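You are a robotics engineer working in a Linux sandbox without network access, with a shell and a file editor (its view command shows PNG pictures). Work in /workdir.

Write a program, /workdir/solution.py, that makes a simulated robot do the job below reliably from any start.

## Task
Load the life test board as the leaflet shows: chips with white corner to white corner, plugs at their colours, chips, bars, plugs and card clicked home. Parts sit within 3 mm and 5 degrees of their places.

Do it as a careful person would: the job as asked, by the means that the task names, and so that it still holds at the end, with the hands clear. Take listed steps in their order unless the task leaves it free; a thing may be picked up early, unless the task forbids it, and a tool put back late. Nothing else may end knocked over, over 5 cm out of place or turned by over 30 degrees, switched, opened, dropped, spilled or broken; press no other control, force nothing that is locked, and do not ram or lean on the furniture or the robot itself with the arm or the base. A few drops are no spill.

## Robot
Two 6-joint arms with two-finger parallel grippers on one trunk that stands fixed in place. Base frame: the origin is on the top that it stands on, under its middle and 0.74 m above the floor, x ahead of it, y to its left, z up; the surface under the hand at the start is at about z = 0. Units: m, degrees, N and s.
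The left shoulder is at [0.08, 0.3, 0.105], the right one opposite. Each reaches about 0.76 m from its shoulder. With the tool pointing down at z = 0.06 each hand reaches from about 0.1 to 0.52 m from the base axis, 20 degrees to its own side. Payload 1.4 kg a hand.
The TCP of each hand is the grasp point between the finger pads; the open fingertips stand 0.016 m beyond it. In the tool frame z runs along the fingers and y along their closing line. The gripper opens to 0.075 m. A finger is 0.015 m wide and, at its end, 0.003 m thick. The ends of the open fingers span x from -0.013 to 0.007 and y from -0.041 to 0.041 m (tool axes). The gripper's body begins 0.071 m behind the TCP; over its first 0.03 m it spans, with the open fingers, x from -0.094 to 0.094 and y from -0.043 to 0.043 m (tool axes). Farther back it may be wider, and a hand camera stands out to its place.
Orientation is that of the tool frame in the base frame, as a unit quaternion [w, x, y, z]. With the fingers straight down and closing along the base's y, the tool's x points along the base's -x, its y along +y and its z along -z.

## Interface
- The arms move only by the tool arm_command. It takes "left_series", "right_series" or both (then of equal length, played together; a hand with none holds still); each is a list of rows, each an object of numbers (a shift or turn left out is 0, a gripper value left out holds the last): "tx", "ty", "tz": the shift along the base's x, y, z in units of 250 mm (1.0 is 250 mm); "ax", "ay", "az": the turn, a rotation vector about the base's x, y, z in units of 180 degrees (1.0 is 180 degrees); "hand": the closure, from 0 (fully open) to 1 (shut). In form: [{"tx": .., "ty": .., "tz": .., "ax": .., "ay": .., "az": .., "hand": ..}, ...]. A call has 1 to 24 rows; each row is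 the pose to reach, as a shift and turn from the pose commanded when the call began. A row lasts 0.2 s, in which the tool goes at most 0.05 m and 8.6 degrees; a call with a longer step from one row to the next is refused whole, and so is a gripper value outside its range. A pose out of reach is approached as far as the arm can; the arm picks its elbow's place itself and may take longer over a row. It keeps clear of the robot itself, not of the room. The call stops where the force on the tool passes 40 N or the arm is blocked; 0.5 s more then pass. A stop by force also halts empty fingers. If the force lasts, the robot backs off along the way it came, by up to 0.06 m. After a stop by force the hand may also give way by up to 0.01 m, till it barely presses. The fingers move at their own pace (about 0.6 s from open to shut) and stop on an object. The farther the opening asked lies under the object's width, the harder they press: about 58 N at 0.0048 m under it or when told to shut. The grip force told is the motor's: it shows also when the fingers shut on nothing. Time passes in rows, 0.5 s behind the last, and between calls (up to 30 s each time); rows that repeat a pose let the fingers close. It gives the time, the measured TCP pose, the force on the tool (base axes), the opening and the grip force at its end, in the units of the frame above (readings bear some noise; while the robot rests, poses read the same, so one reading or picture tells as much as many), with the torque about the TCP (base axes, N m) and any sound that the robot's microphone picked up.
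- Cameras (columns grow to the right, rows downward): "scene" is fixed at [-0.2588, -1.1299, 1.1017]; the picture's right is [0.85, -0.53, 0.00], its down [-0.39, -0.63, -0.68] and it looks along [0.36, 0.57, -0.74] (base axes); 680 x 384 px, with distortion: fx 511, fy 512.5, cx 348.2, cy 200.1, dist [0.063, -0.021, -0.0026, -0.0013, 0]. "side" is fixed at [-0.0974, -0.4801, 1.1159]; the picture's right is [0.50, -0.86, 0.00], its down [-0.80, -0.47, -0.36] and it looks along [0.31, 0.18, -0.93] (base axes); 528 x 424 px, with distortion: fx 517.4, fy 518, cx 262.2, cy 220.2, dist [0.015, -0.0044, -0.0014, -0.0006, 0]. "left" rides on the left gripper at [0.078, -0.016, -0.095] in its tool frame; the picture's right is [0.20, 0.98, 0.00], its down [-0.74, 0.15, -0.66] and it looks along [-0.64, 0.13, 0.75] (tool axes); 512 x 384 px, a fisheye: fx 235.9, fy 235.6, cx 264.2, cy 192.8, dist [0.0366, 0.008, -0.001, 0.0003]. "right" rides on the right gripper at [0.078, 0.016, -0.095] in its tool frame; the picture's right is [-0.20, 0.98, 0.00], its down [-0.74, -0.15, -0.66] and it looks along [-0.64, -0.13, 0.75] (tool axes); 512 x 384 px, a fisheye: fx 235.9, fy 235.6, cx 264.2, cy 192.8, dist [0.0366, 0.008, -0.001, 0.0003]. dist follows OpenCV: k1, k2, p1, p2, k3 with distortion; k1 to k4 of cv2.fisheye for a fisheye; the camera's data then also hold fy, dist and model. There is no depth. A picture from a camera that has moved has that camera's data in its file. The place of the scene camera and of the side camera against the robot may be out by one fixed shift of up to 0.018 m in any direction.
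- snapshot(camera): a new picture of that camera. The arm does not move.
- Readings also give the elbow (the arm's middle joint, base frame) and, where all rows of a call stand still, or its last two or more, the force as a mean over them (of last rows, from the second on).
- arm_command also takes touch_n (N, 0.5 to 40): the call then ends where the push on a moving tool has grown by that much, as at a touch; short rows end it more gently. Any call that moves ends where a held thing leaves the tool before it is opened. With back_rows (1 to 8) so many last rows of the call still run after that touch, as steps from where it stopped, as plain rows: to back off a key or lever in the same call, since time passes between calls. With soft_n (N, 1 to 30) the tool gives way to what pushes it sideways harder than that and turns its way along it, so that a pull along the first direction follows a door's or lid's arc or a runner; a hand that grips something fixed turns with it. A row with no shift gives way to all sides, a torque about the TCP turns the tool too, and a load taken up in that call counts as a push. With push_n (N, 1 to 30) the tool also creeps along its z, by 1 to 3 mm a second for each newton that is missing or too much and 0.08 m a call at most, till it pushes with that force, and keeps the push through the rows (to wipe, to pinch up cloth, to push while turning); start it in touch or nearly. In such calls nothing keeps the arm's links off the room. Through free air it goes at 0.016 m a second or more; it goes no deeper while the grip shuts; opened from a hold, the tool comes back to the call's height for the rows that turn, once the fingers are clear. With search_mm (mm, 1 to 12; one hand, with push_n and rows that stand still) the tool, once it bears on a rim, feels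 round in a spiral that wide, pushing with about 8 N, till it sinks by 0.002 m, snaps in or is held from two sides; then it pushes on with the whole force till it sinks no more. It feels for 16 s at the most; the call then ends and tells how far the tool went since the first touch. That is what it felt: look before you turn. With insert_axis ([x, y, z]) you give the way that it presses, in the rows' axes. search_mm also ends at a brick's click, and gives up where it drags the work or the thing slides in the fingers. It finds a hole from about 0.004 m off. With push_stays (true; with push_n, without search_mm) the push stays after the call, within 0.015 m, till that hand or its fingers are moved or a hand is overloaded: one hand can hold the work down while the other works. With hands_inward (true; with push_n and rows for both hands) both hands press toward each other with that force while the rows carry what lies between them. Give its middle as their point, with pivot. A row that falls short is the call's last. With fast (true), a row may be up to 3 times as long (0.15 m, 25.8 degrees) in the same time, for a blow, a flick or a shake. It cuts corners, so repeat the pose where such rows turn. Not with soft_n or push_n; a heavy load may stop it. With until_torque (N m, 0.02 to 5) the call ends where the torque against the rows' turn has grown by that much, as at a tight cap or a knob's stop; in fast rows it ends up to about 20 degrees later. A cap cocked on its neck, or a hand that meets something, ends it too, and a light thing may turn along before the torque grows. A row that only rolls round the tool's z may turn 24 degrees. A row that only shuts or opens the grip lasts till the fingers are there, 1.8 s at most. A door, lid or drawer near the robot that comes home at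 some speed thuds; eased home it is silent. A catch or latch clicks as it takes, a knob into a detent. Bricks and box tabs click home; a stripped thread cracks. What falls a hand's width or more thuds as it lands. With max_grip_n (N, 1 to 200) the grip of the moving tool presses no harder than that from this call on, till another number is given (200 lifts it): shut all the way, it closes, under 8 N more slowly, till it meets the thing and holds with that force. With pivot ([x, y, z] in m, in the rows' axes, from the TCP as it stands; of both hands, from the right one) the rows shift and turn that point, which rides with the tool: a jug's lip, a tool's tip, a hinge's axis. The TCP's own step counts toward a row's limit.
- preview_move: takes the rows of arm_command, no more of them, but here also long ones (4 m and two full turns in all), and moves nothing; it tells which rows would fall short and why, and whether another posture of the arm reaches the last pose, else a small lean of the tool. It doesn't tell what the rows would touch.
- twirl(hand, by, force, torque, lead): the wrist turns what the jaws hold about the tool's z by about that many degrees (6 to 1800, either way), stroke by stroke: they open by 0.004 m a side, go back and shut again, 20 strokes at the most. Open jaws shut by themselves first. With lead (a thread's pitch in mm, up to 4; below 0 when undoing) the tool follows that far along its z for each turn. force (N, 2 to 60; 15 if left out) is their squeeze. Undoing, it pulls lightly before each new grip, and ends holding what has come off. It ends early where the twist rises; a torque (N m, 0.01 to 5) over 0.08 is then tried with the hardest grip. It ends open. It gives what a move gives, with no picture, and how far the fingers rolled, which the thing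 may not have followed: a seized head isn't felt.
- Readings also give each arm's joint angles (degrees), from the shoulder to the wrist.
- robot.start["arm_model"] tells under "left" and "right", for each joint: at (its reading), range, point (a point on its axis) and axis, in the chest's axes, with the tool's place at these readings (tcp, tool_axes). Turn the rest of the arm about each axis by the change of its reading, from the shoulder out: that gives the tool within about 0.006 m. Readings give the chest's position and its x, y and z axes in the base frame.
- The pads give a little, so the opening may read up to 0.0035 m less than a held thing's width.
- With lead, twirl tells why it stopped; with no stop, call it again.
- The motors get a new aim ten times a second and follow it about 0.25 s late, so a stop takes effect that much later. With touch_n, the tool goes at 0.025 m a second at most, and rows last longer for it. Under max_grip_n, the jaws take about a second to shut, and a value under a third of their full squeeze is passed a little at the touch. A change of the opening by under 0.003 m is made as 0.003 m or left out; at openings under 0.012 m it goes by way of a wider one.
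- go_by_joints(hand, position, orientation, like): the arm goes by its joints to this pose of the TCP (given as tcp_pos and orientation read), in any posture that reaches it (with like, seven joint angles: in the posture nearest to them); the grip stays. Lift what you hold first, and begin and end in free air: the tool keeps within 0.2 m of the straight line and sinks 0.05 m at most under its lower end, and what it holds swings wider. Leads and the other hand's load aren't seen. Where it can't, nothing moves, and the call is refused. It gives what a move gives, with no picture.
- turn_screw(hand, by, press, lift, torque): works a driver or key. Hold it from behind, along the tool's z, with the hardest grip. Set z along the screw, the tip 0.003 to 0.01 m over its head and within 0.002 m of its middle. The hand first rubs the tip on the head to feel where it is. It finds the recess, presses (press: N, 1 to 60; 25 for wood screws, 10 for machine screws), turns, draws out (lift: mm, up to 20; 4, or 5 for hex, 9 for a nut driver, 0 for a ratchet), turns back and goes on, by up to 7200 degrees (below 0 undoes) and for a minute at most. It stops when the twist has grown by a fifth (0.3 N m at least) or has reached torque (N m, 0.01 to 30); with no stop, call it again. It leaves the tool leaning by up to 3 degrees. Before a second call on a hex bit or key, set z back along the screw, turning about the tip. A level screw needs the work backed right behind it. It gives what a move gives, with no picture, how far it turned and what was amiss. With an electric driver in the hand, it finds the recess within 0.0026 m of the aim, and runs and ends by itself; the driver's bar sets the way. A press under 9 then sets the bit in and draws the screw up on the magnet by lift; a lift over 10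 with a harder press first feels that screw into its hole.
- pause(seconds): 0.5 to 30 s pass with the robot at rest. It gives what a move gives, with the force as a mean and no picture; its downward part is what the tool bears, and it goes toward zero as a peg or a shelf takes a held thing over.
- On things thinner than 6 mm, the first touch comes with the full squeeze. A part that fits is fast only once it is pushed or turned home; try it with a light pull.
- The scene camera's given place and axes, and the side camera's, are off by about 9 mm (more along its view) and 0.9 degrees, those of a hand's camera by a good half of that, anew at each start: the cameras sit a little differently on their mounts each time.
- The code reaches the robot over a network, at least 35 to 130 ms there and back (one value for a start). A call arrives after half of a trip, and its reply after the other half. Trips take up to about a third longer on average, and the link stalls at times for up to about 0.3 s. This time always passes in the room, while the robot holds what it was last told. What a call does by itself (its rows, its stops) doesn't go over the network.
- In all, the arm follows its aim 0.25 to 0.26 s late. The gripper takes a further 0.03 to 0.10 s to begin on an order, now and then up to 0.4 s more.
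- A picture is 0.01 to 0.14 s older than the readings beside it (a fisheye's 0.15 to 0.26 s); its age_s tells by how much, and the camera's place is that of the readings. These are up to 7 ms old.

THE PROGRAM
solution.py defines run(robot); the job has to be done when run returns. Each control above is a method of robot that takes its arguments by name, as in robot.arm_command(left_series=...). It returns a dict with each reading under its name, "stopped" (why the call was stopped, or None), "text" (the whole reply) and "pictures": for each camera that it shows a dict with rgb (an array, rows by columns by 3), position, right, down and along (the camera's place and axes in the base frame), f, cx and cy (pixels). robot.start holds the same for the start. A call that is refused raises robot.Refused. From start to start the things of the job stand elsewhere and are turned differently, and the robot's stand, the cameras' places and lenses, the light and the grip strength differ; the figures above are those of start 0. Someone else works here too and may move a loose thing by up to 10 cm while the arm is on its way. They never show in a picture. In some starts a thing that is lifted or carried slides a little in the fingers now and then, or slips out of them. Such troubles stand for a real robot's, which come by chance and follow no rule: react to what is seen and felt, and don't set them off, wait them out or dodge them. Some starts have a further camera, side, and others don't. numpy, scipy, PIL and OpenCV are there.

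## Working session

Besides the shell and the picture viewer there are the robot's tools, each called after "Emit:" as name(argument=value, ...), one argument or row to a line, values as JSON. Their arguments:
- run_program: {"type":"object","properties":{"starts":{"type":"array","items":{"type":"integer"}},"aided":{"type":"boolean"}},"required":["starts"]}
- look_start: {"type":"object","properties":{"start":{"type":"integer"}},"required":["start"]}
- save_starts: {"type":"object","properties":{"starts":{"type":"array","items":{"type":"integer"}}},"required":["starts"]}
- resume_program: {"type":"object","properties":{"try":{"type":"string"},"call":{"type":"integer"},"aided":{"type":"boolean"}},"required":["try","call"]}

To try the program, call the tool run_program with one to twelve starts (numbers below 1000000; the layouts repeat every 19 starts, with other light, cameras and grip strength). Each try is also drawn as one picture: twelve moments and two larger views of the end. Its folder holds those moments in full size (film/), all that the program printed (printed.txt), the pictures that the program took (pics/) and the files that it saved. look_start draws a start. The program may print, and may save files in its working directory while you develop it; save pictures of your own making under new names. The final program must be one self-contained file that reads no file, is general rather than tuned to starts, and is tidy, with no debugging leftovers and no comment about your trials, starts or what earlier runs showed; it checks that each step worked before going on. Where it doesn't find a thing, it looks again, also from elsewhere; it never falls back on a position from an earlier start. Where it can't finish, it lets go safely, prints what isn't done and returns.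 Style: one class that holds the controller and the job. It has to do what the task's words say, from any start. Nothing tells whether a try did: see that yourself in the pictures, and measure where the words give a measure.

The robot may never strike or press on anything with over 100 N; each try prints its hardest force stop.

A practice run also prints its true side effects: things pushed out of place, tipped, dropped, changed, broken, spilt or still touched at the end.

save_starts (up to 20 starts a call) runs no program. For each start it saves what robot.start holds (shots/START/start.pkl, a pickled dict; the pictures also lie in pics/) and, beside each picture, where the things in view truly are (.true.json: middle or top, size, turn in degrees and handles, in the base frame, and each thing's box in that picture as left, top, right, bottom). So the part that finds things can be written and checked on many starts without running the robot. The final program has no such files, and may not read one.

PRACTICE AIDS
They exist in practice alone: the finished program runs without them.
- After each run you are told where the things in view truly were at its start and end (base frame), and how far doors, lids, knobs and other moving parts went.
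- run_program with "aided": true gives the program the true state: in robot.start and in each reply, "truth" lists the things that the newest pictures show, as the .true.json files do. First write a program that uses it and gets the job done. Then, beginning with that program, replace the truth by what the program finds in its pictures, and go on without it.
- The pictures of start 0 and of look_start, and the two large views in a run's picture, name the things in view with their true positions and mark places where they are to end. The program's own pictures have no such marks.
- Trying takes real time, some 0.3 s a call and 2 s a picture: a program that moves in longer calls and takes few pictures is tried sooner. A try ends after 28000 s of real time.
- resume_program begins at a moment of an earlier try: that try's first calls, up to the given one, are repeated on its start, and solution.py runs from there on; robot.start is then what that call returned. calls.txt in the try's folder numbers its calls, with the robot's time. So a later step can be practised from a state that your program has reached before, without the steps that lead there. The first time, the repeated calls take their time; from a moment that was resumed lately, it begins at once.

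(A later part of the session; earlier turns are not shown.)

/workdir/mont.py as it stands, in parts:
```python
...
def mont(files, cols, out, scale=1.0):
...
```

```bash
cd /workdir && cat dev/ba.py dev/crude.py dev/show.py dev/crop.py tmp/t2.py truth.py mont.py dev/e4.py; python truth.py | head -150
```

```text
def bundle(views,places,build,P,free,iters=6,sigma=None,others=None,intr=False,verbose=True,reach0=(3,3,2,2),fixed=False):
    """dims calibration: each view has own pose"""
    P=dict(P)
    sigma=spread(20,6) if sigma is None else sigma
    for it in range(iters):
        b=build(P); db=[]
        for k in free:
            Q=dict(P);Q[k]+=1e-5; db.append((build(Q).points-b.points)/1e-5)
        n=len(free)+(5 if intr else 0)
        H=np.eye(n)*1/9.;g=np.zeros(n);ms=[];es=[]
        for i,v in enumerate(views):
            oth=others[i] if others else ()
            rs=reach0 if it<iters//2 else (2,1.5,1.5)
            if it==0: rs=reach0[:2]+(3,)
            r=fit(v,b,places[i],sigma,oth,reaches=rs,prior=places[i])
            if r.count<8: continue
            if not fixed: places[i]=r.place
            pl=places[i]
            X=b.points[r.edges.index];px=project(v,apply(pl,X))
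            e=((r.pixels-px)*r.across).sum(1)
            mv=np.stack([project(v,apply(pl,X+1e-5*a))-px for a in np.eye(3)],-1)/1e-5
            sl=np.einsum('ni,nij->nj',r.across,mv);Jp=np.c_[sl,np.cross(X,sl)]
            Jd=np.stack([(sl*d[r.edges.index]).sum(1) for d in db],1) if db else np.zeros((len(X),0))
            if intr:
                u=(px-v.centre)/v.focal
                Jd=np.c_[Jd,(r.across*u*v.focal).sum(1)*(u**2).sum(1)*.01*(intr>1),r.across*u,r.across]
            w=r.weights/(1+(e/(2.5 if it<iters//4 else 1.2 if it<iters*.7 else .6))**2)**2*4
            A=Jp.T@(Jp*w[:,None])+np.diag(sigma**-2.)*(1e9 if fixed else 1);Bm=Jp.T@(Jd*w[:,None]);Ai=np.linalg.inv(A)
            H+=Jd.T@(Jd*w[:,None])-Bm.T@Ai@Bm; g+=Jd.T@(w*e)-Bm.T@Ai@(Jp.T@(w*e))
            ms.append(r.matched);es.append(np.median(np.abs(e[r.weights>.3])))
        d=np.linalg.solve(H,g);sd=np.sqrt(np.diag(np.linalg.inv(H)))
        for k,x in zip(free,d): P[k]+=x
        if intr:
            for v in views: v.focal=v.focal+d[-4:-2];v.centre=v.centre+d[-2:];v.dist=v.dist+np.array([d[-5]*.01,0,0,0])
        if verbose or it==iters-1: print(it,'matched %.2f min %.2f mederr %.3f'%(np.mean(ms),np.min(ms),np.mean(es)))
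    print(' '.join(f'{k}={P[k]:.2f}({s:.2f})' for k,s in zip(free,sd)))
    if intr: print(views[0].focal,views[0].centre,views[0].dist,sd[-5:])
    return P
def coarse(v,b,W,rng=.03,others=()):
    """slide the shape over the table for the best paint match"""
    pl=inverse(v.place)@W
    sp=surface_spots(v,b,pl,others)
    g=np.arange(-rng,rng,.002);best=(-9,None)
    D=np.stack(np.meshgrid(g,g,[0]),-1).reshape(-1,1,3)
    main=np.bincount(sp.paints).argmax()
    for a in (-6,0,6):
        W2=pose(turn('z',a)[:3,:3]@W[:3,:3],W[:3,3])
        ins=project(v,apply(inverse(v.place),apply(W2,sp.points)[None]+D))
        out=project(v,apply(inverse(v.place),apply(W2,sp.outside)[None]+D))
        sc=share_of(v,sp.paints,ins.transpose(1,0,2)).mean(0)-sample(v.shares[main],out).mean(1)
        k=sc.argmax()
        if sc[k]>best[0]: best=(sc[k],shift(*D[k,0])@W2)
    return inverse(v.place)@best[1]
def crop(v,items,sc=5,size=130,others=()):
    im=draw(v,items,sc,others=others);b,pl=items[0];c=(project(v,apply(pl,b.corners.mean(0)))*sc).astype(int);h=size*sc//2
    im=cv2.copyMakeBorder(im,h,h,h,h,0);return im[max(c[1],0):c[1]+2*h,max(c[0],0):c[0]+2*h]
import sys,pickle,cv2,numpy as np
sys.path.insert(0,'/workdir')
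from mont import mont
L=pickle.load(open(sys.argv[1],'rb'))
cols=int(sys.argv[2]);sc=float(sys.argv[3])
idx=[int(a) for a in sys.argv[4:]] or range(len(L))
ims=[]
for i in idx:
    im=L[i]['pic']['rgb'][:,:,::-1].copy(); cv2.putText(im,str(i)+L[i]['tag'],(3,20),0,.6,(255,255,255),2); ims.append(im)
mont(ims,cols,'/workdir/tmp/a.png',sc)
import sys,pickle,cv2,numpy as np
sys.path.insert(0,'/workdir')
from mont import mont
# usage: log cols scale  i,u,v,w,h[,rot] ...
L=pickle.load(open(sys.argv[1],'rb'))
cols=int(sys.argv[2]);sc=float(sys.argv[3])
ims=[]
for a in sys.argv[4:]:
    a=[int(x) for x in a.split(',')];i,u,v,w,h=a[:5]
    im=L[i]['pic']['rgb'][:,:,::-1][max(0,v-h//2):v+h//2,max(0,u-w//2):u+w//2]
    im=(255*(im/255.)**0.75).astype(np.uint8)
    if len(a)>5: im=im[::-1,::-1]
    ims.append(np.ascontiguousarray(im))
mont(ims,cols,'/workdir/tmp/a.png',sc)
exec(open("pre.py").read());exec(open('dev/lib0.py').read())
np.set_printoptions(precision=2,suppress=True,linewidth=170)
def qs(o): return np.delete(o['r']['right_joint angles'],2)
def frames(side,q):
    s=1 if side=='right' else -1
    F=[T(rot('z',s*q[0]),BASE[side])];F.append(F[-1]@T(rot('y',q[1]),(.02,0,0)));F.append(F[-1]@T(rot('y',q[2]-90),(0,0,.264)));F.append(F[-1]@T(rot('y',q[3]-90),(.245,0,.06)))
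    F.append(F[-1]@T(rot('x',-s*(q[4]-90)),(0,0,-.074)));F.append(F[-1]@T(rot('z',-s*q[5])));return F
def grav(q):
    def U(q):
        F=frames('right',q);return 9.81*(1.2*(F[1]@[0,0,.132,1])[2]+.9*(F[2]@[.12,0,.055,1])[2]+.45*(F[3]@[.02,0,-.05,1])[2]+.35*F[4][2,3]+.7*(F[5]@[-.01,0,-.07,1])[2])
    return np.array([-(U(q+e*.01)-U(q))/np.radians(.01) for e in np.eye(6)])
for s in (12,31,50):
    O=pickle.load(open(f'tmp/arm{s}.pkl','rb'));Ob=[o for o in O if o['matched']>.6 and o['tag']=='b']
    for o in O: o['g']=grav(qs(o)); o['e']=ik('right',o['cmd'])-qs(o)
    for mode in (0,1,2):
        def model(x,o):
            q=qs(o)+x[:6]+(mode>0)*x[18:24]*o['g']+(mode>1)*x[24:30]*np.tanh(o['e']/.2)
            return fk('right',q)@camM('right')@from_twist(x[6:12]*spread(1,1))
        def res(x,OO=Ob,pr=True):
            B=shift(.237,-.043,0.005)@turn('z',-89)@from_twist(x[12:18]*spread(1,1))
            r=np.array([to_twist(inverse(model(x,o)@shift(0,0,.12))@B@inverse(o['place'])@shift(0,0,.12))/spread(1,1) for o in OO])
            return np.r_[(r*[1,1,1,5,5,5]).ravel(),x[:6]/3,x[6:12]/[5,5,5,.6,.6,.6],x[12:18]/[30,30,5,.01,.01,10],x[18:]/2] if pr else r
        x=least_squares(res,np.zeros(30)).x
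        print(s,mode,'rms',res(x,pr=False).std(0),'off',x[:6],'cam',x[6:12],'B',x[12:18]);
        if mode: print('     sag',x[18:24],'lash',x[24:])
    if s==12:
        r=res(x,O,False)
        for o,rr in list(zip(O,r))[8:17]: print(o['tag'],rr,o['e'])
    print('cmd-read sd',np.std([o['e'] for o in Ob],0),'mean',np.mean([o['e'] for o in Ob],0))
import json,glob,sys
def truth(s):
    T={}
    for f in glob.glob(f'shots/{s}/pics/*.true.json'):
        for t in json.load(open(f))['things']:
            T[(t['name'],tuple(t['centre']))]=t
    return [T[k] for k in sorted(T)]
if __name__=='__main__':
  for s in range(19):
    print('---',s)
    T=truth(s)
    last=None;line=''
    for t in T:
        n=t['name'].replace(' load plug','').replace('ceramic ','').replace('board ','')
        if n!=last: line+=' | '+n+':'
        last=n
        c=t['centre']
        line+=f" ({c[0]*1000:.0f},{c[1]*1000:.0f},y{t['yaw']:.0f}"+(f",t{t['tilt']}" if t['tilt'] else '')+")"
    print(line)
  names={}
  for s in range(19):
    for t in truth(s): names.setdefault(t['name'],set()).add((tuple(t['size']),tuple(t['foot_top_z']),tuple(k for k in t if k not in('name','centre','size','yaw','tilt','foot_top_z','box'))))
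  for n in names: print(n,names[n])
import sys, numpy as np, cv2
def mont(files, cols, out, scale=1.0):
    ims=[cv2.imread(f) if isinstance(f,str) else f for f in files]
    ims=[cv2.resize(i,None,fx=scale,fy=scale,interpolation=cv2.INTER_CUBIC if scale>1 else cv2.INTER_AREA) for i in ims]
    h=max(i.shape[0] for i in ims); w=max(i.shape[1] for i in ims)
    rows=(len(ims)+cols-1)//cols
    M=np.zeros((rows*h,cols*w,3),np.uint8)
    for k,i in enumerate(ims):
        M[(k//cols)*h:(k//cols)*h+i.shape[0],(k%cols)*w:(k%cols)*w+i.shape[1]]=i
    cv2.imwrite(out,M)
if __name__=='__main__':
    mont(sys.argv[4:],int(sys.argv[2]),sys.argv[1],float(sys.argv[3]))
def run(robot):
    d=Dev(robot)
    R='right';L='left'
    q=lambda a: ik(a,d.pose(a))
    d.go(R,tool((.32,-.29,.14)));d.go(L,tool((.32,.29,.14)))
    d.goj(R,tool((.27,-.06,.14),0,0))
    d.goj(L,tool((.25,.14,.17),-90,35));d.snap(L,'g')
    d.goj(L,tool((.25,.10,.20),-90,50));d.snap(L,'g')
    d.goj(R,tool((.27,-.06,.16),0,0),hand=1);d.snap(L,'g')
    d.goj(R,tool((.27,-.06,.16),90,0),hand=0);d.snap(L,'g')
    d.goj(R,tool((.27,-.08,.16),45,0),hand=0.5);d.snap(L,'g')
    d.goj(L,tool((.3,.29,.14),0,0))
    d.goj(R,tool((.3,-.3,.12),0,0),hand=1)
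    M=tool((.30,-.55,.03),-20,0)
    d.goj(R,tool((.30,-.55,.10),-20,0));d.go(R,M)
    q0=ik(R,M);up=M.copy();up[2,3]+=.01;dq=ik(R,up)-q0
    back=np.where(np.abs(dq)>.05,np.sign(dq),1)*np.array([1.2,2,2,1.8,1.6,1.5])
    print('dq up',dq)
    rng=np.random.default_rng(0)
    for name,prof in(('A',[1,1,.5,.2,0]),('B',[1,0]),('dither',[.7,-.6,.5,-.4,.3,-.2,.1,0])):
        E=[]
        for k in range(8):
            M2=M.copy();M2[:3,3]+=rng.uniform(-.001,.001,3);q2=ik(R,M2)
            d.play(R,[fk(R,q2+back*a) for a in prof]);E.append(np.r_[(d.pose(R)[:3,3]-M2[:3,3])*1000,q(R)-q2])
        print(name,np.mean(E,0).round(2),np.std(E,0).round(2))
    d.play(R,[fk(R,q0+back*a) for a in [1,1,.5,.2,0]])
    def rep(t): print(t,'cmd',(d.cmd[R][:3,3]*1000).round(1),'pos',(d.pose(R)[:3,3]*1000).round(1),'e',(ik(R,d.cmd[R])-q(R)).round(2),'F',d.r['right_wrist_force'],d.r['right_ft_torque'],d.r['t'])
    rep('hover')
    for k in range(10):
        d.play(R,[T(None,(0,0,-.003))@d.cmd[R]]);rep('down')
    d.go(R,M);rep('up')
    d.play(R,d.line(M,T(None,(0,0,-.03))@M,.004),touch_n=3);rep('touch')
    d.play(R,[d.cmd[R]]*2);rep('still')
    for f in(5,15,25):
        d.play(R,[d.cmd[R]]*10,push_n=f);rep('push%d'%f)
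    print([k for k in d.r],d.r['text'][:200])
    d.go(R,M);rep('up')
    d.play(R,[d.cmd[R]]*2,push_n=12,search_mm=3);rep('search');print(d.r['text'][:300],d.r['text'][-400:])
    d.go(R,M);rep('up')
    d.save()
--- 0
 | leaflet: (560,-460,y-82) | card block: (318,-569,y-85) | chip: (213,-113,y-92) (216,-38,y-92) (219,37,y-92) | chip stand: (216,-38,y-92) | clamp bar: (248,-774,y-112) (275,-682,y-90) (289,-646,y-89) | heat sink: (100,72,y66) (345,92,y-12) (438,-177,y173) | pattern card: (318,-570,y-85,t3) | red: (170,-757,y131,t90) | white: (91,-583,y52,t90) | yellow: (121,-496,y-147,t90)
--- 1
 | leaflet: (571,-291,y-95) | card block: (362,-569,y-123) | chip: (127,-196,y-104) (145,-123,y-104) (163,-50,y-104) | chip stand: (145,-123,y-104) | clamp bar: (167,-790,y-85) (258,-575,y-104) (318,-685,y-66) | heat sink: (275,-83,y1) (298,98,y-61) (366,-128,y-168) | pattern card: (361,-571,y-123,t3) | red: (-38,-602,y-11,t90) | white: (-3,-546,y-97,t90) | yellow: (92,-486,y-14,t90)
--- 2
 | leaflet: (554,-431,y-84) | card block: (327,-581,y-95) | chip: (146,63,y-65) (177,-5,y-65) (209,-73,y-65) | chip stand: (177,-5,y-65) | clamp bar: (263,-694,y-96) (360,-643,y-98) (384,-717,y-72) | heat sink: (357,-51,y-67) (395,101,y-175) (422,-143,y62) | pattern card: (327,-582,y-95,t3) | red: (-6,-723,y136,t90) | white: (108,-679,y101,t90) | yellow: (141,-492,y-9,t90)
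--- 3
 | leaflet: (566,-328,y-78) | card block: (257,-567,y-82) | chip: (235,-10,y-90) (235,65,y-90) (236,-85,y-90) | chip stand: (235,-10,y-90) | clamp bar: (243,-772,y104) (270,-631,y-103) (382,-688,y123) | heat sink: (125,62,y-80) (332,45,y11) (337,-102,y-110) | pattern card: (257,-568,y-82,t3) | red: (305,-693,y58,t90) | white: (177,-607,y-84) | yellow: (100,-500,y-3,t90)
--- 4
 | leaflet: (539,-235,y-111) | card block: (386,-550,y-104) | chip: (113,-123,y-124) (155,-61,y-124) (197,1,y-124) | chip stand: (155,-61,y-124) | clamp bar: (272,-606,y-101) (305,-760,y160) (389,-686,y-89) | heat sink: (138,88,y105) (298,-132,y55) (379,73,y102) | pattern card: (386,-552,y-104,t3) | red: (-5,-633,y-5,t90) | white: (189,-600,y-87) | yellow: (126,-618,y109,t90)
--- 5
 | card block: (493,443,y67) | chip: (185,-82,y33) (248,-41,y33) (311,0,y33) | chip stand: (248,-41,y33) | clamp bar: (540,508,y32) (549,584,y38) (633,580,y56) | heat sink: (49,87,y-150) (77,-143,y-113) (453,211,y146) | pattern card: (494,444,y67,t3) | plug carrier: (605,435,y45) | red: (670,279,y-143,t90) | white: (664,356,y-149,t90) | yellow: (581,323,y118,t90)
--- 6
 | leaflet: (559,37,y-89) | card block: (310,-279,y-72) | chip: (106,55,y-118) (141,121,y-118) (177,187,y-118) | clamp bar: (228,-500,y97) (390,-215,y-99) (412,-296,y-36) | heat sink: (314,227,y-84) (368,386,y-139) (378,-48,y-69) | pattern card: (311,-280,y-72,t3) | plug carrier: (180,-335,y-90) | red: (249,-404,y-116,t90) | white: (85,-171,y29,t90) | yellow: (137,-110,y-95,t90)
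--- 7
 | leaflet: (562,-448,y-83) | card block: (382,-532,y-107) | chip: (217,-123,y-99) (228,-49,y-99) (239,25,y-99) | chip stand: (228,-49,y-99) | clamp bar: (250,-586,y53) (251,-678,y-172) (365,-665,y-178) | heat sink: (205,159,y-116) (368,-108,y-59) (385,-303,y-175) | pattern card: (381,-533,y-107,t3) | red: (307,-679,y-175,t90) | white: (37,-587,y174,t90) | yellow: (86,-566,y-88)
--- 8
 | leaflet: (575,-273,y-77) | card block: (242,-560,y-97) | chip: (119,-165,y-106) (140,-94,y-106) (162,-22,y-106) | chip stand: (140,-94,y-106) | clamp bar: (322,-623,y-103) (352,-535,y-159) (477,-601,y-33) | heat sink: (195,83,y79) (339,70,y21) (346,-187,y-141) | pattern card: (241,-562,y-97,t3) | red: (98,-680,y-115) | white: (111,-508,y154,t90) | yellow: (146,-581,y-115)
--- 9
 | leaflet: (575,-408,y-93) | card block: (372,-530,y-84) | chip: (156,-143,y-99) (168,-68,y-99) (179,6,y-99) | chip stand: (168,-68,y-99) | clamp bar: (264,-703,y-93) (361,-609,y88) (398,-705,y36) | heat sink: (341,145,y129) (379,-125,y138) (390,-445,y-120) | pattern card: (373,-532,y-84,t3) | red: (180,-690,y-90) | white: (240,-566,y85,t90) | yellow: (85,-512,y-79,t90)
--- 10
 | leaflet: (563,-221,y-93) | card block: (320,-382,y-81) | chip: (185,30,y-90) (185,105,y-90) (185,180,y-90) | chip stand: (185,105,y-90) | clamp bar: (241,-651,y-168) (271,-473,y-85) (329,-550,y-117) | heat sink: (102,28,y-7) (293,95,y103) (389,-129,y-67) | pattern card: (321,-383,y-81,t3) | red: (27,-485,y-33,t90) | white: (107,-549,y111,t90) | yellow: (139,-358,y-36,t90)
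--- 11
 | leaflet: (525,198,y-80) | card block: (255,5,y-72) | chip: (107,595,y-80) (120,521,y-80) (132,447,y-80) | clamp bar: (214,-87,y-85) (248,-265,y-47) (300,-166,y-99) | heat sink: (264,476,y-95) (321,673,y-119) (350,358,y3) | pattern card: (255,3,y-72,t3) | plug carrier: (130,-85,y-90) | red: (13,-160,y-78,t90) | white: (57,-88,y32,t90) | yellow: (50,138,y-96,t90)
--- 12
 | card block: (358,-226,y-102) | chip: (208,148,y-94) (212,222,y-94) (217,297,y-94) | chip stand: (212,222,y-94) | clamp bar: (231,-474,y164) (264,-304,y-73) (431,-294,y-176) | heat sink: (331,156,y128) (367,14,y-8) (389,351,y-115) | pattern card: (357,-227,y-102,t3) | plug carrier: (180,-335,y-90) | red: (373,-398,y-171,t90) | white: (137,-232,y147,t90) | yellow: (2,-191,y-109,t90)
--- 13
 | card block: (280,-394,y-108) | chip: (108,23,y-94) (113,98,y-94) (117,173,y-94) | chip stand: (113,98,y-94) | clamp bar: (348,-560,y80) (394,-462,y178) (445,-366,y160) | heat sink: (304,174,y-12) (338,27,y-93) (355,-115,y-163) | pattern card: (280,-396,y-108,t3) | plug carrier: (143,-486,y-51) | red: (177,-529,y-51) | white: (143,-486,y-51) | yellow: (203,-385,y100,t90)
--- 14
 | leaflet: (508,107,y-83) | card block: (301,-17,y-123) | chip: (175,456,y-96) (183,530,y-96) (190,605,y-96) | chip stand: (183,530,y-96) | clamp bar: (193,-262,y95) (225,-163,y99) (315,-92,y-108) | heat sink: (-31,502,y80) (314,401,y141) (442,554,y-95) | pattern card: (300,-18,y-123,t3) | red: (-59,-82,y26,t90) | white: (25,-96,y-30,t90) | yellow: (62,141,y70,t90)
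--- 15
 | leaflet: (509,78,y-77) | card block: (292,-23,y-91) | chip: (152,474,y-90) (152,549,y-90) (152,624,y-90) | chip stand: (152,549,y-90) | clamp bar: (260,-144,y-62) (264,-74,y-96) (280,-237,y-15) | heat sink: (8,546,y78) (324,468,y-94) (380,646,y-157) | pattern card: (292,-24,y-91,t3) | red: (-14,-119,y155,t90) | white: (176,25,y95,t90) | yellow: (108,4,y-91,t90)
--- 16
 | leaflet: (524,-461,y-96) | card block: (266,-541,y-102) | chip: (130,-178,y-105) (149,-105,y-105) (169,-33,y-105) | chip stand: (149,-105,y-105) | clamp bar: (243,-748,y-19) (269,-616,y-65) (392,-813,y-141) | heat sink: (98,55,y82) (360,103,y-27) (409,-63,y34) | pattern card: (266,-542,y-102,t3) | red: (169,-782,y109,t90) | white: (98,-652,y115,t90) | yellow: (72,-580,y-122,t90)
--- 17
 | leaflet: (564,-472,y-103) | card block: (335,-574,y-66) | chip: (136,16,y-72) (159,-55,y-72) (183,-126,y-72) | chip stand: (159,-55,y-72) | clamp bar: (313,-811,y85) (319,-722,y-96) (342,-633,y-94) | heat sink: (298,-102,y146) (320,62,y13) (430,-64,y-56) | pattern card: (336,-575,y-66,t3) | red: (44,-604,y-136,t90) | white: (36,-657,y-66,t90) | yellow: (189,-584,y-95)
--- 18
 | leaflet: (559,-383,y-93) | card block: (342,-528,y-73) | chip: (139,-149,y-98) (150,-75,y-98) (161,-1,y-98) | chip stand: (150,-75,y-98) | clamp bar: (99,-771,y102) (277,-666,y-84) (288,-599,y-62) | heat sink: (352,-317,y13) (384,-193,y-107) (401,46,y-89) | pattern card: (343,-529,y-73,t3) | red: (49,-645,y-55,t90) | white: (89,-529,y-179,t90) | yellow: (46,-424,y-34,t90)
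board leaflet {((0.42, 0.193, 0.265), (0.0, 0.265), ())}
card block {((0.03, 0.08, 0.014), (0.0, 0.014), ())}
ceramic chip {((0.04, 0.04, 0.009), (0.012, 0.021), ())}
chip stand {((0.21, 0.044, 0.012), (0.0, 0.012), ())}
clamp bar {((0.016, 0.086, 0.011), (0.0, 0.011), ())}
heat sink {((0.044, 0.086, 0.026), (0.0, 0.026), ())}
pattern card {((0.012, 0.06, 0.056), (0.004, 0.06), ())}
red load plug {((0.026, 0.014, 0.028), (0.0, 0.014), ()), ((0.026, 0.014, 0.028), (0.004, 0.032), ())}
white load plug {((0.026, 0.014, 0.028), (0.0, 0.014), ()), ((0.026, 0.014, 0.028), (0.004, 0.032), ())}
yellow load plug {((0.026, 0.014, 0.028), (0.0, 0.014), ()), ((0.026, 0.014, 0.028), (0.004, 0.032), ())}
plug carrier {((0.156, 0.032, 0.01), (0.0, 0.01), ())}
```

View /workdir/start0/pics/000_scene.png

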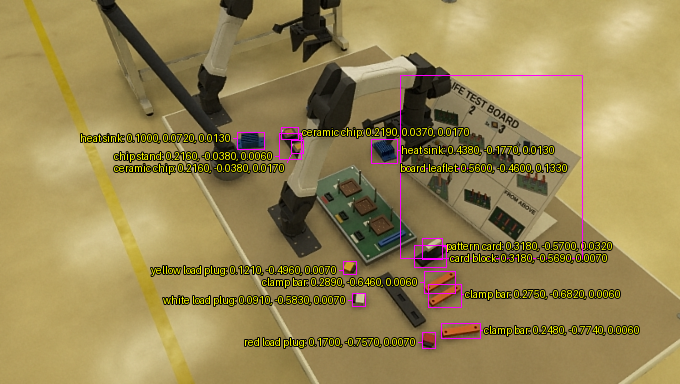

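View /workdir/start0/pics/000_side.png

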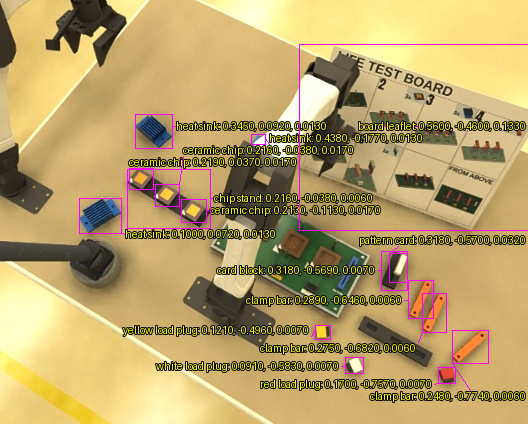

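```bash
cd /workdir && python dev/show.py runs/004_start12/log.pkl 3 1.3 41 42 43 44 45 46 && cp tmp/a.png tmp/b.png && python dev/show.py runs/004_start12/log.pkl 3 1.3 0 5 9 14 17 22
```

```text
(no output)
```

View /workdir/tmp/b.png

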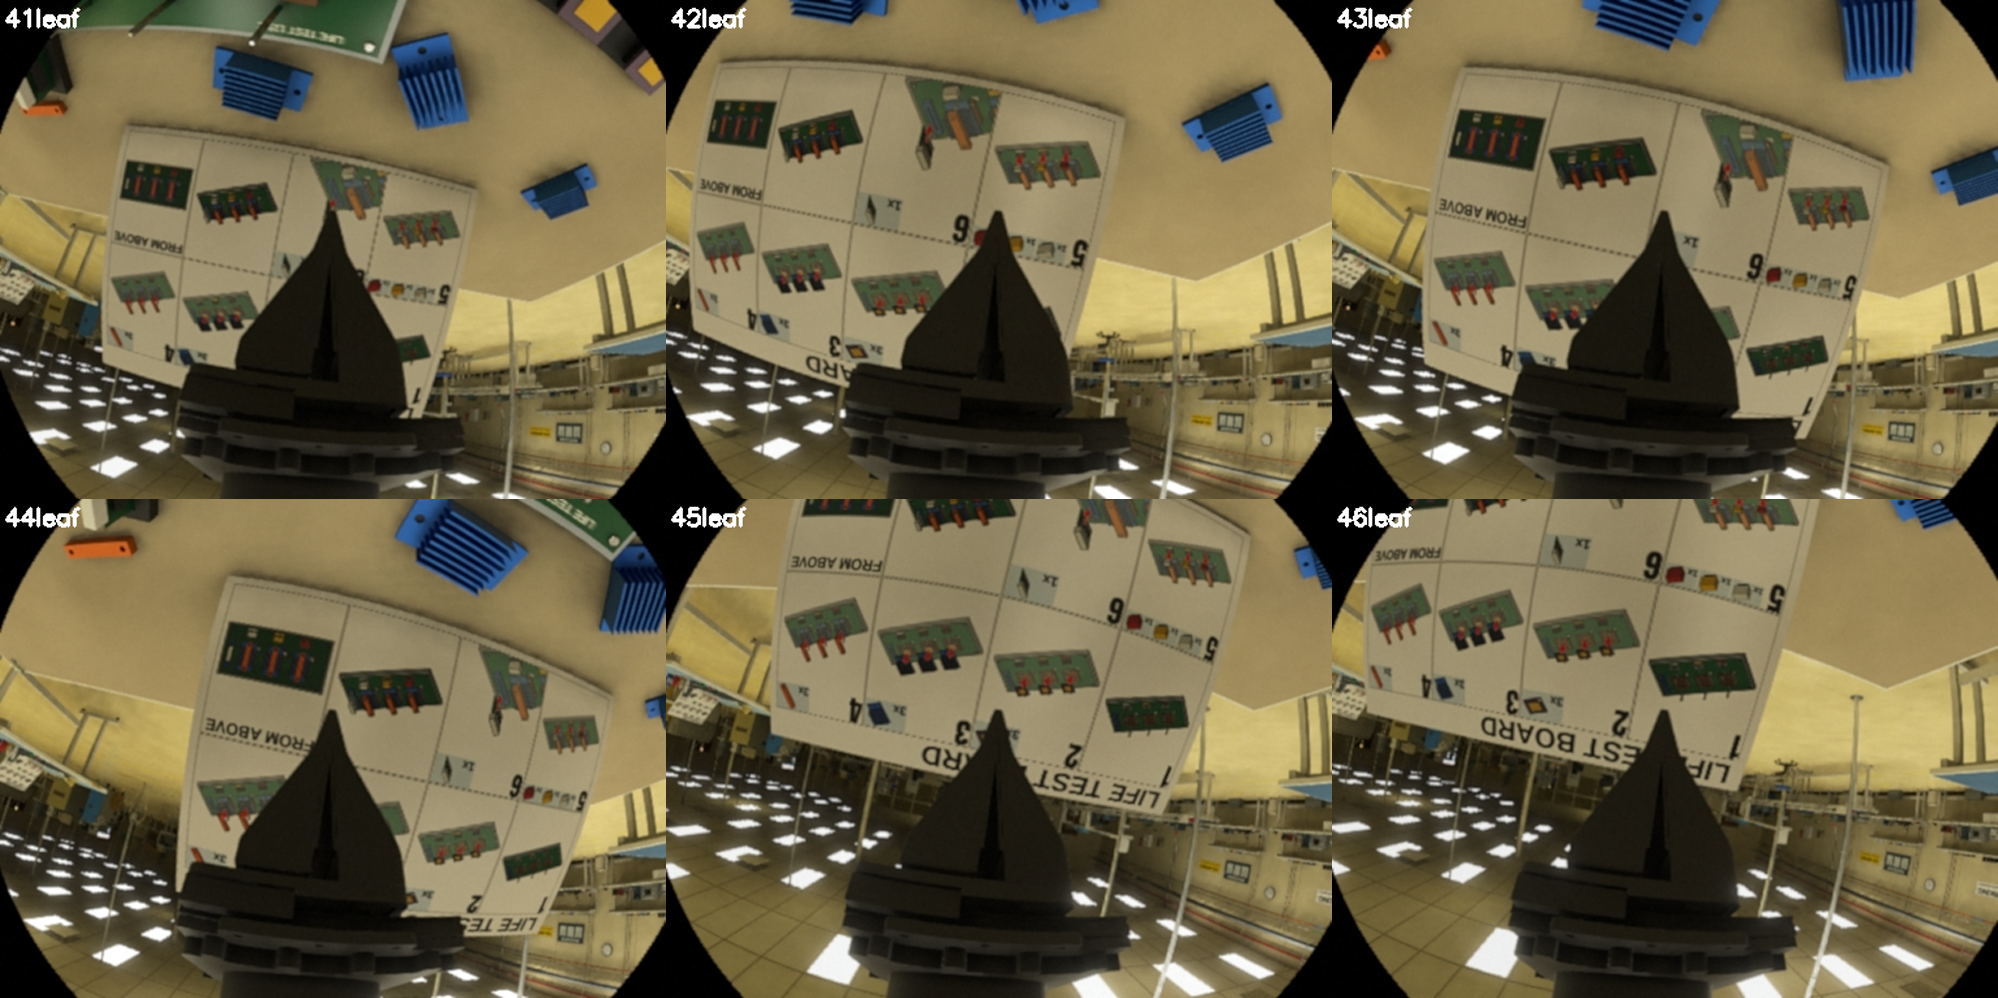

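View /workdir/tmp/a.png

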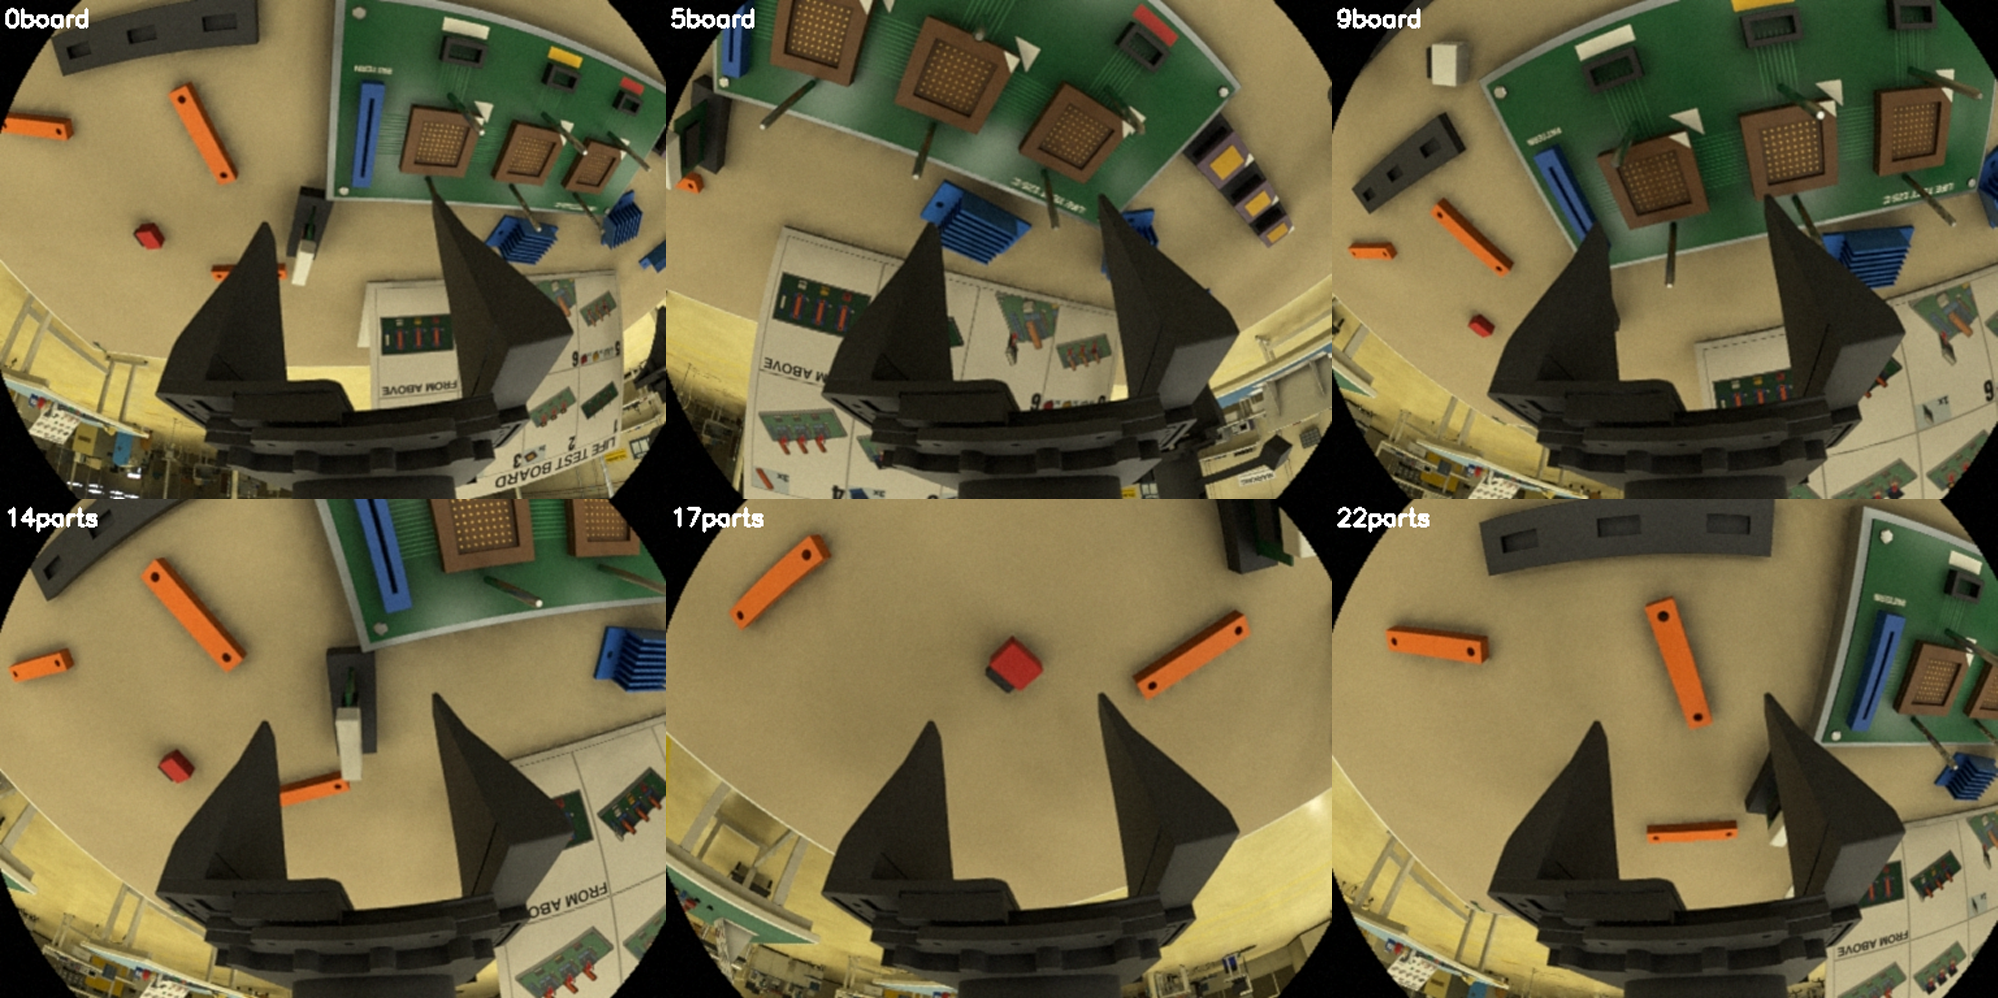

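```bash
cd /workdir && python dev/show.py runs/006_start12/log.pkl 3 1.3 && cp tmp/a.png tmp/b.png && python - <<'E'
import pickle,cv2,numpy as np,sys
sys.path.insert(0,'.')
from mont import mont
L=pickle.load(open('runs/005_start12/log.pkl','rb'))
F=[l for l in L if l['tag']=='f']
print([l['r']['right_width'] for l in F])
ims=[(255*(l['pic']['rgb'][130:384,100:460,::-1]/255.)**.55).astype(np.uint8) for l in (F[0],F[2],F[3],F[-1])]
mont(ims,2,'tmp/a.png',2.7)
E
```

```text
[0.0749, 0.0598, 0.0451, 0.0301, 0.015, 0.0]
```

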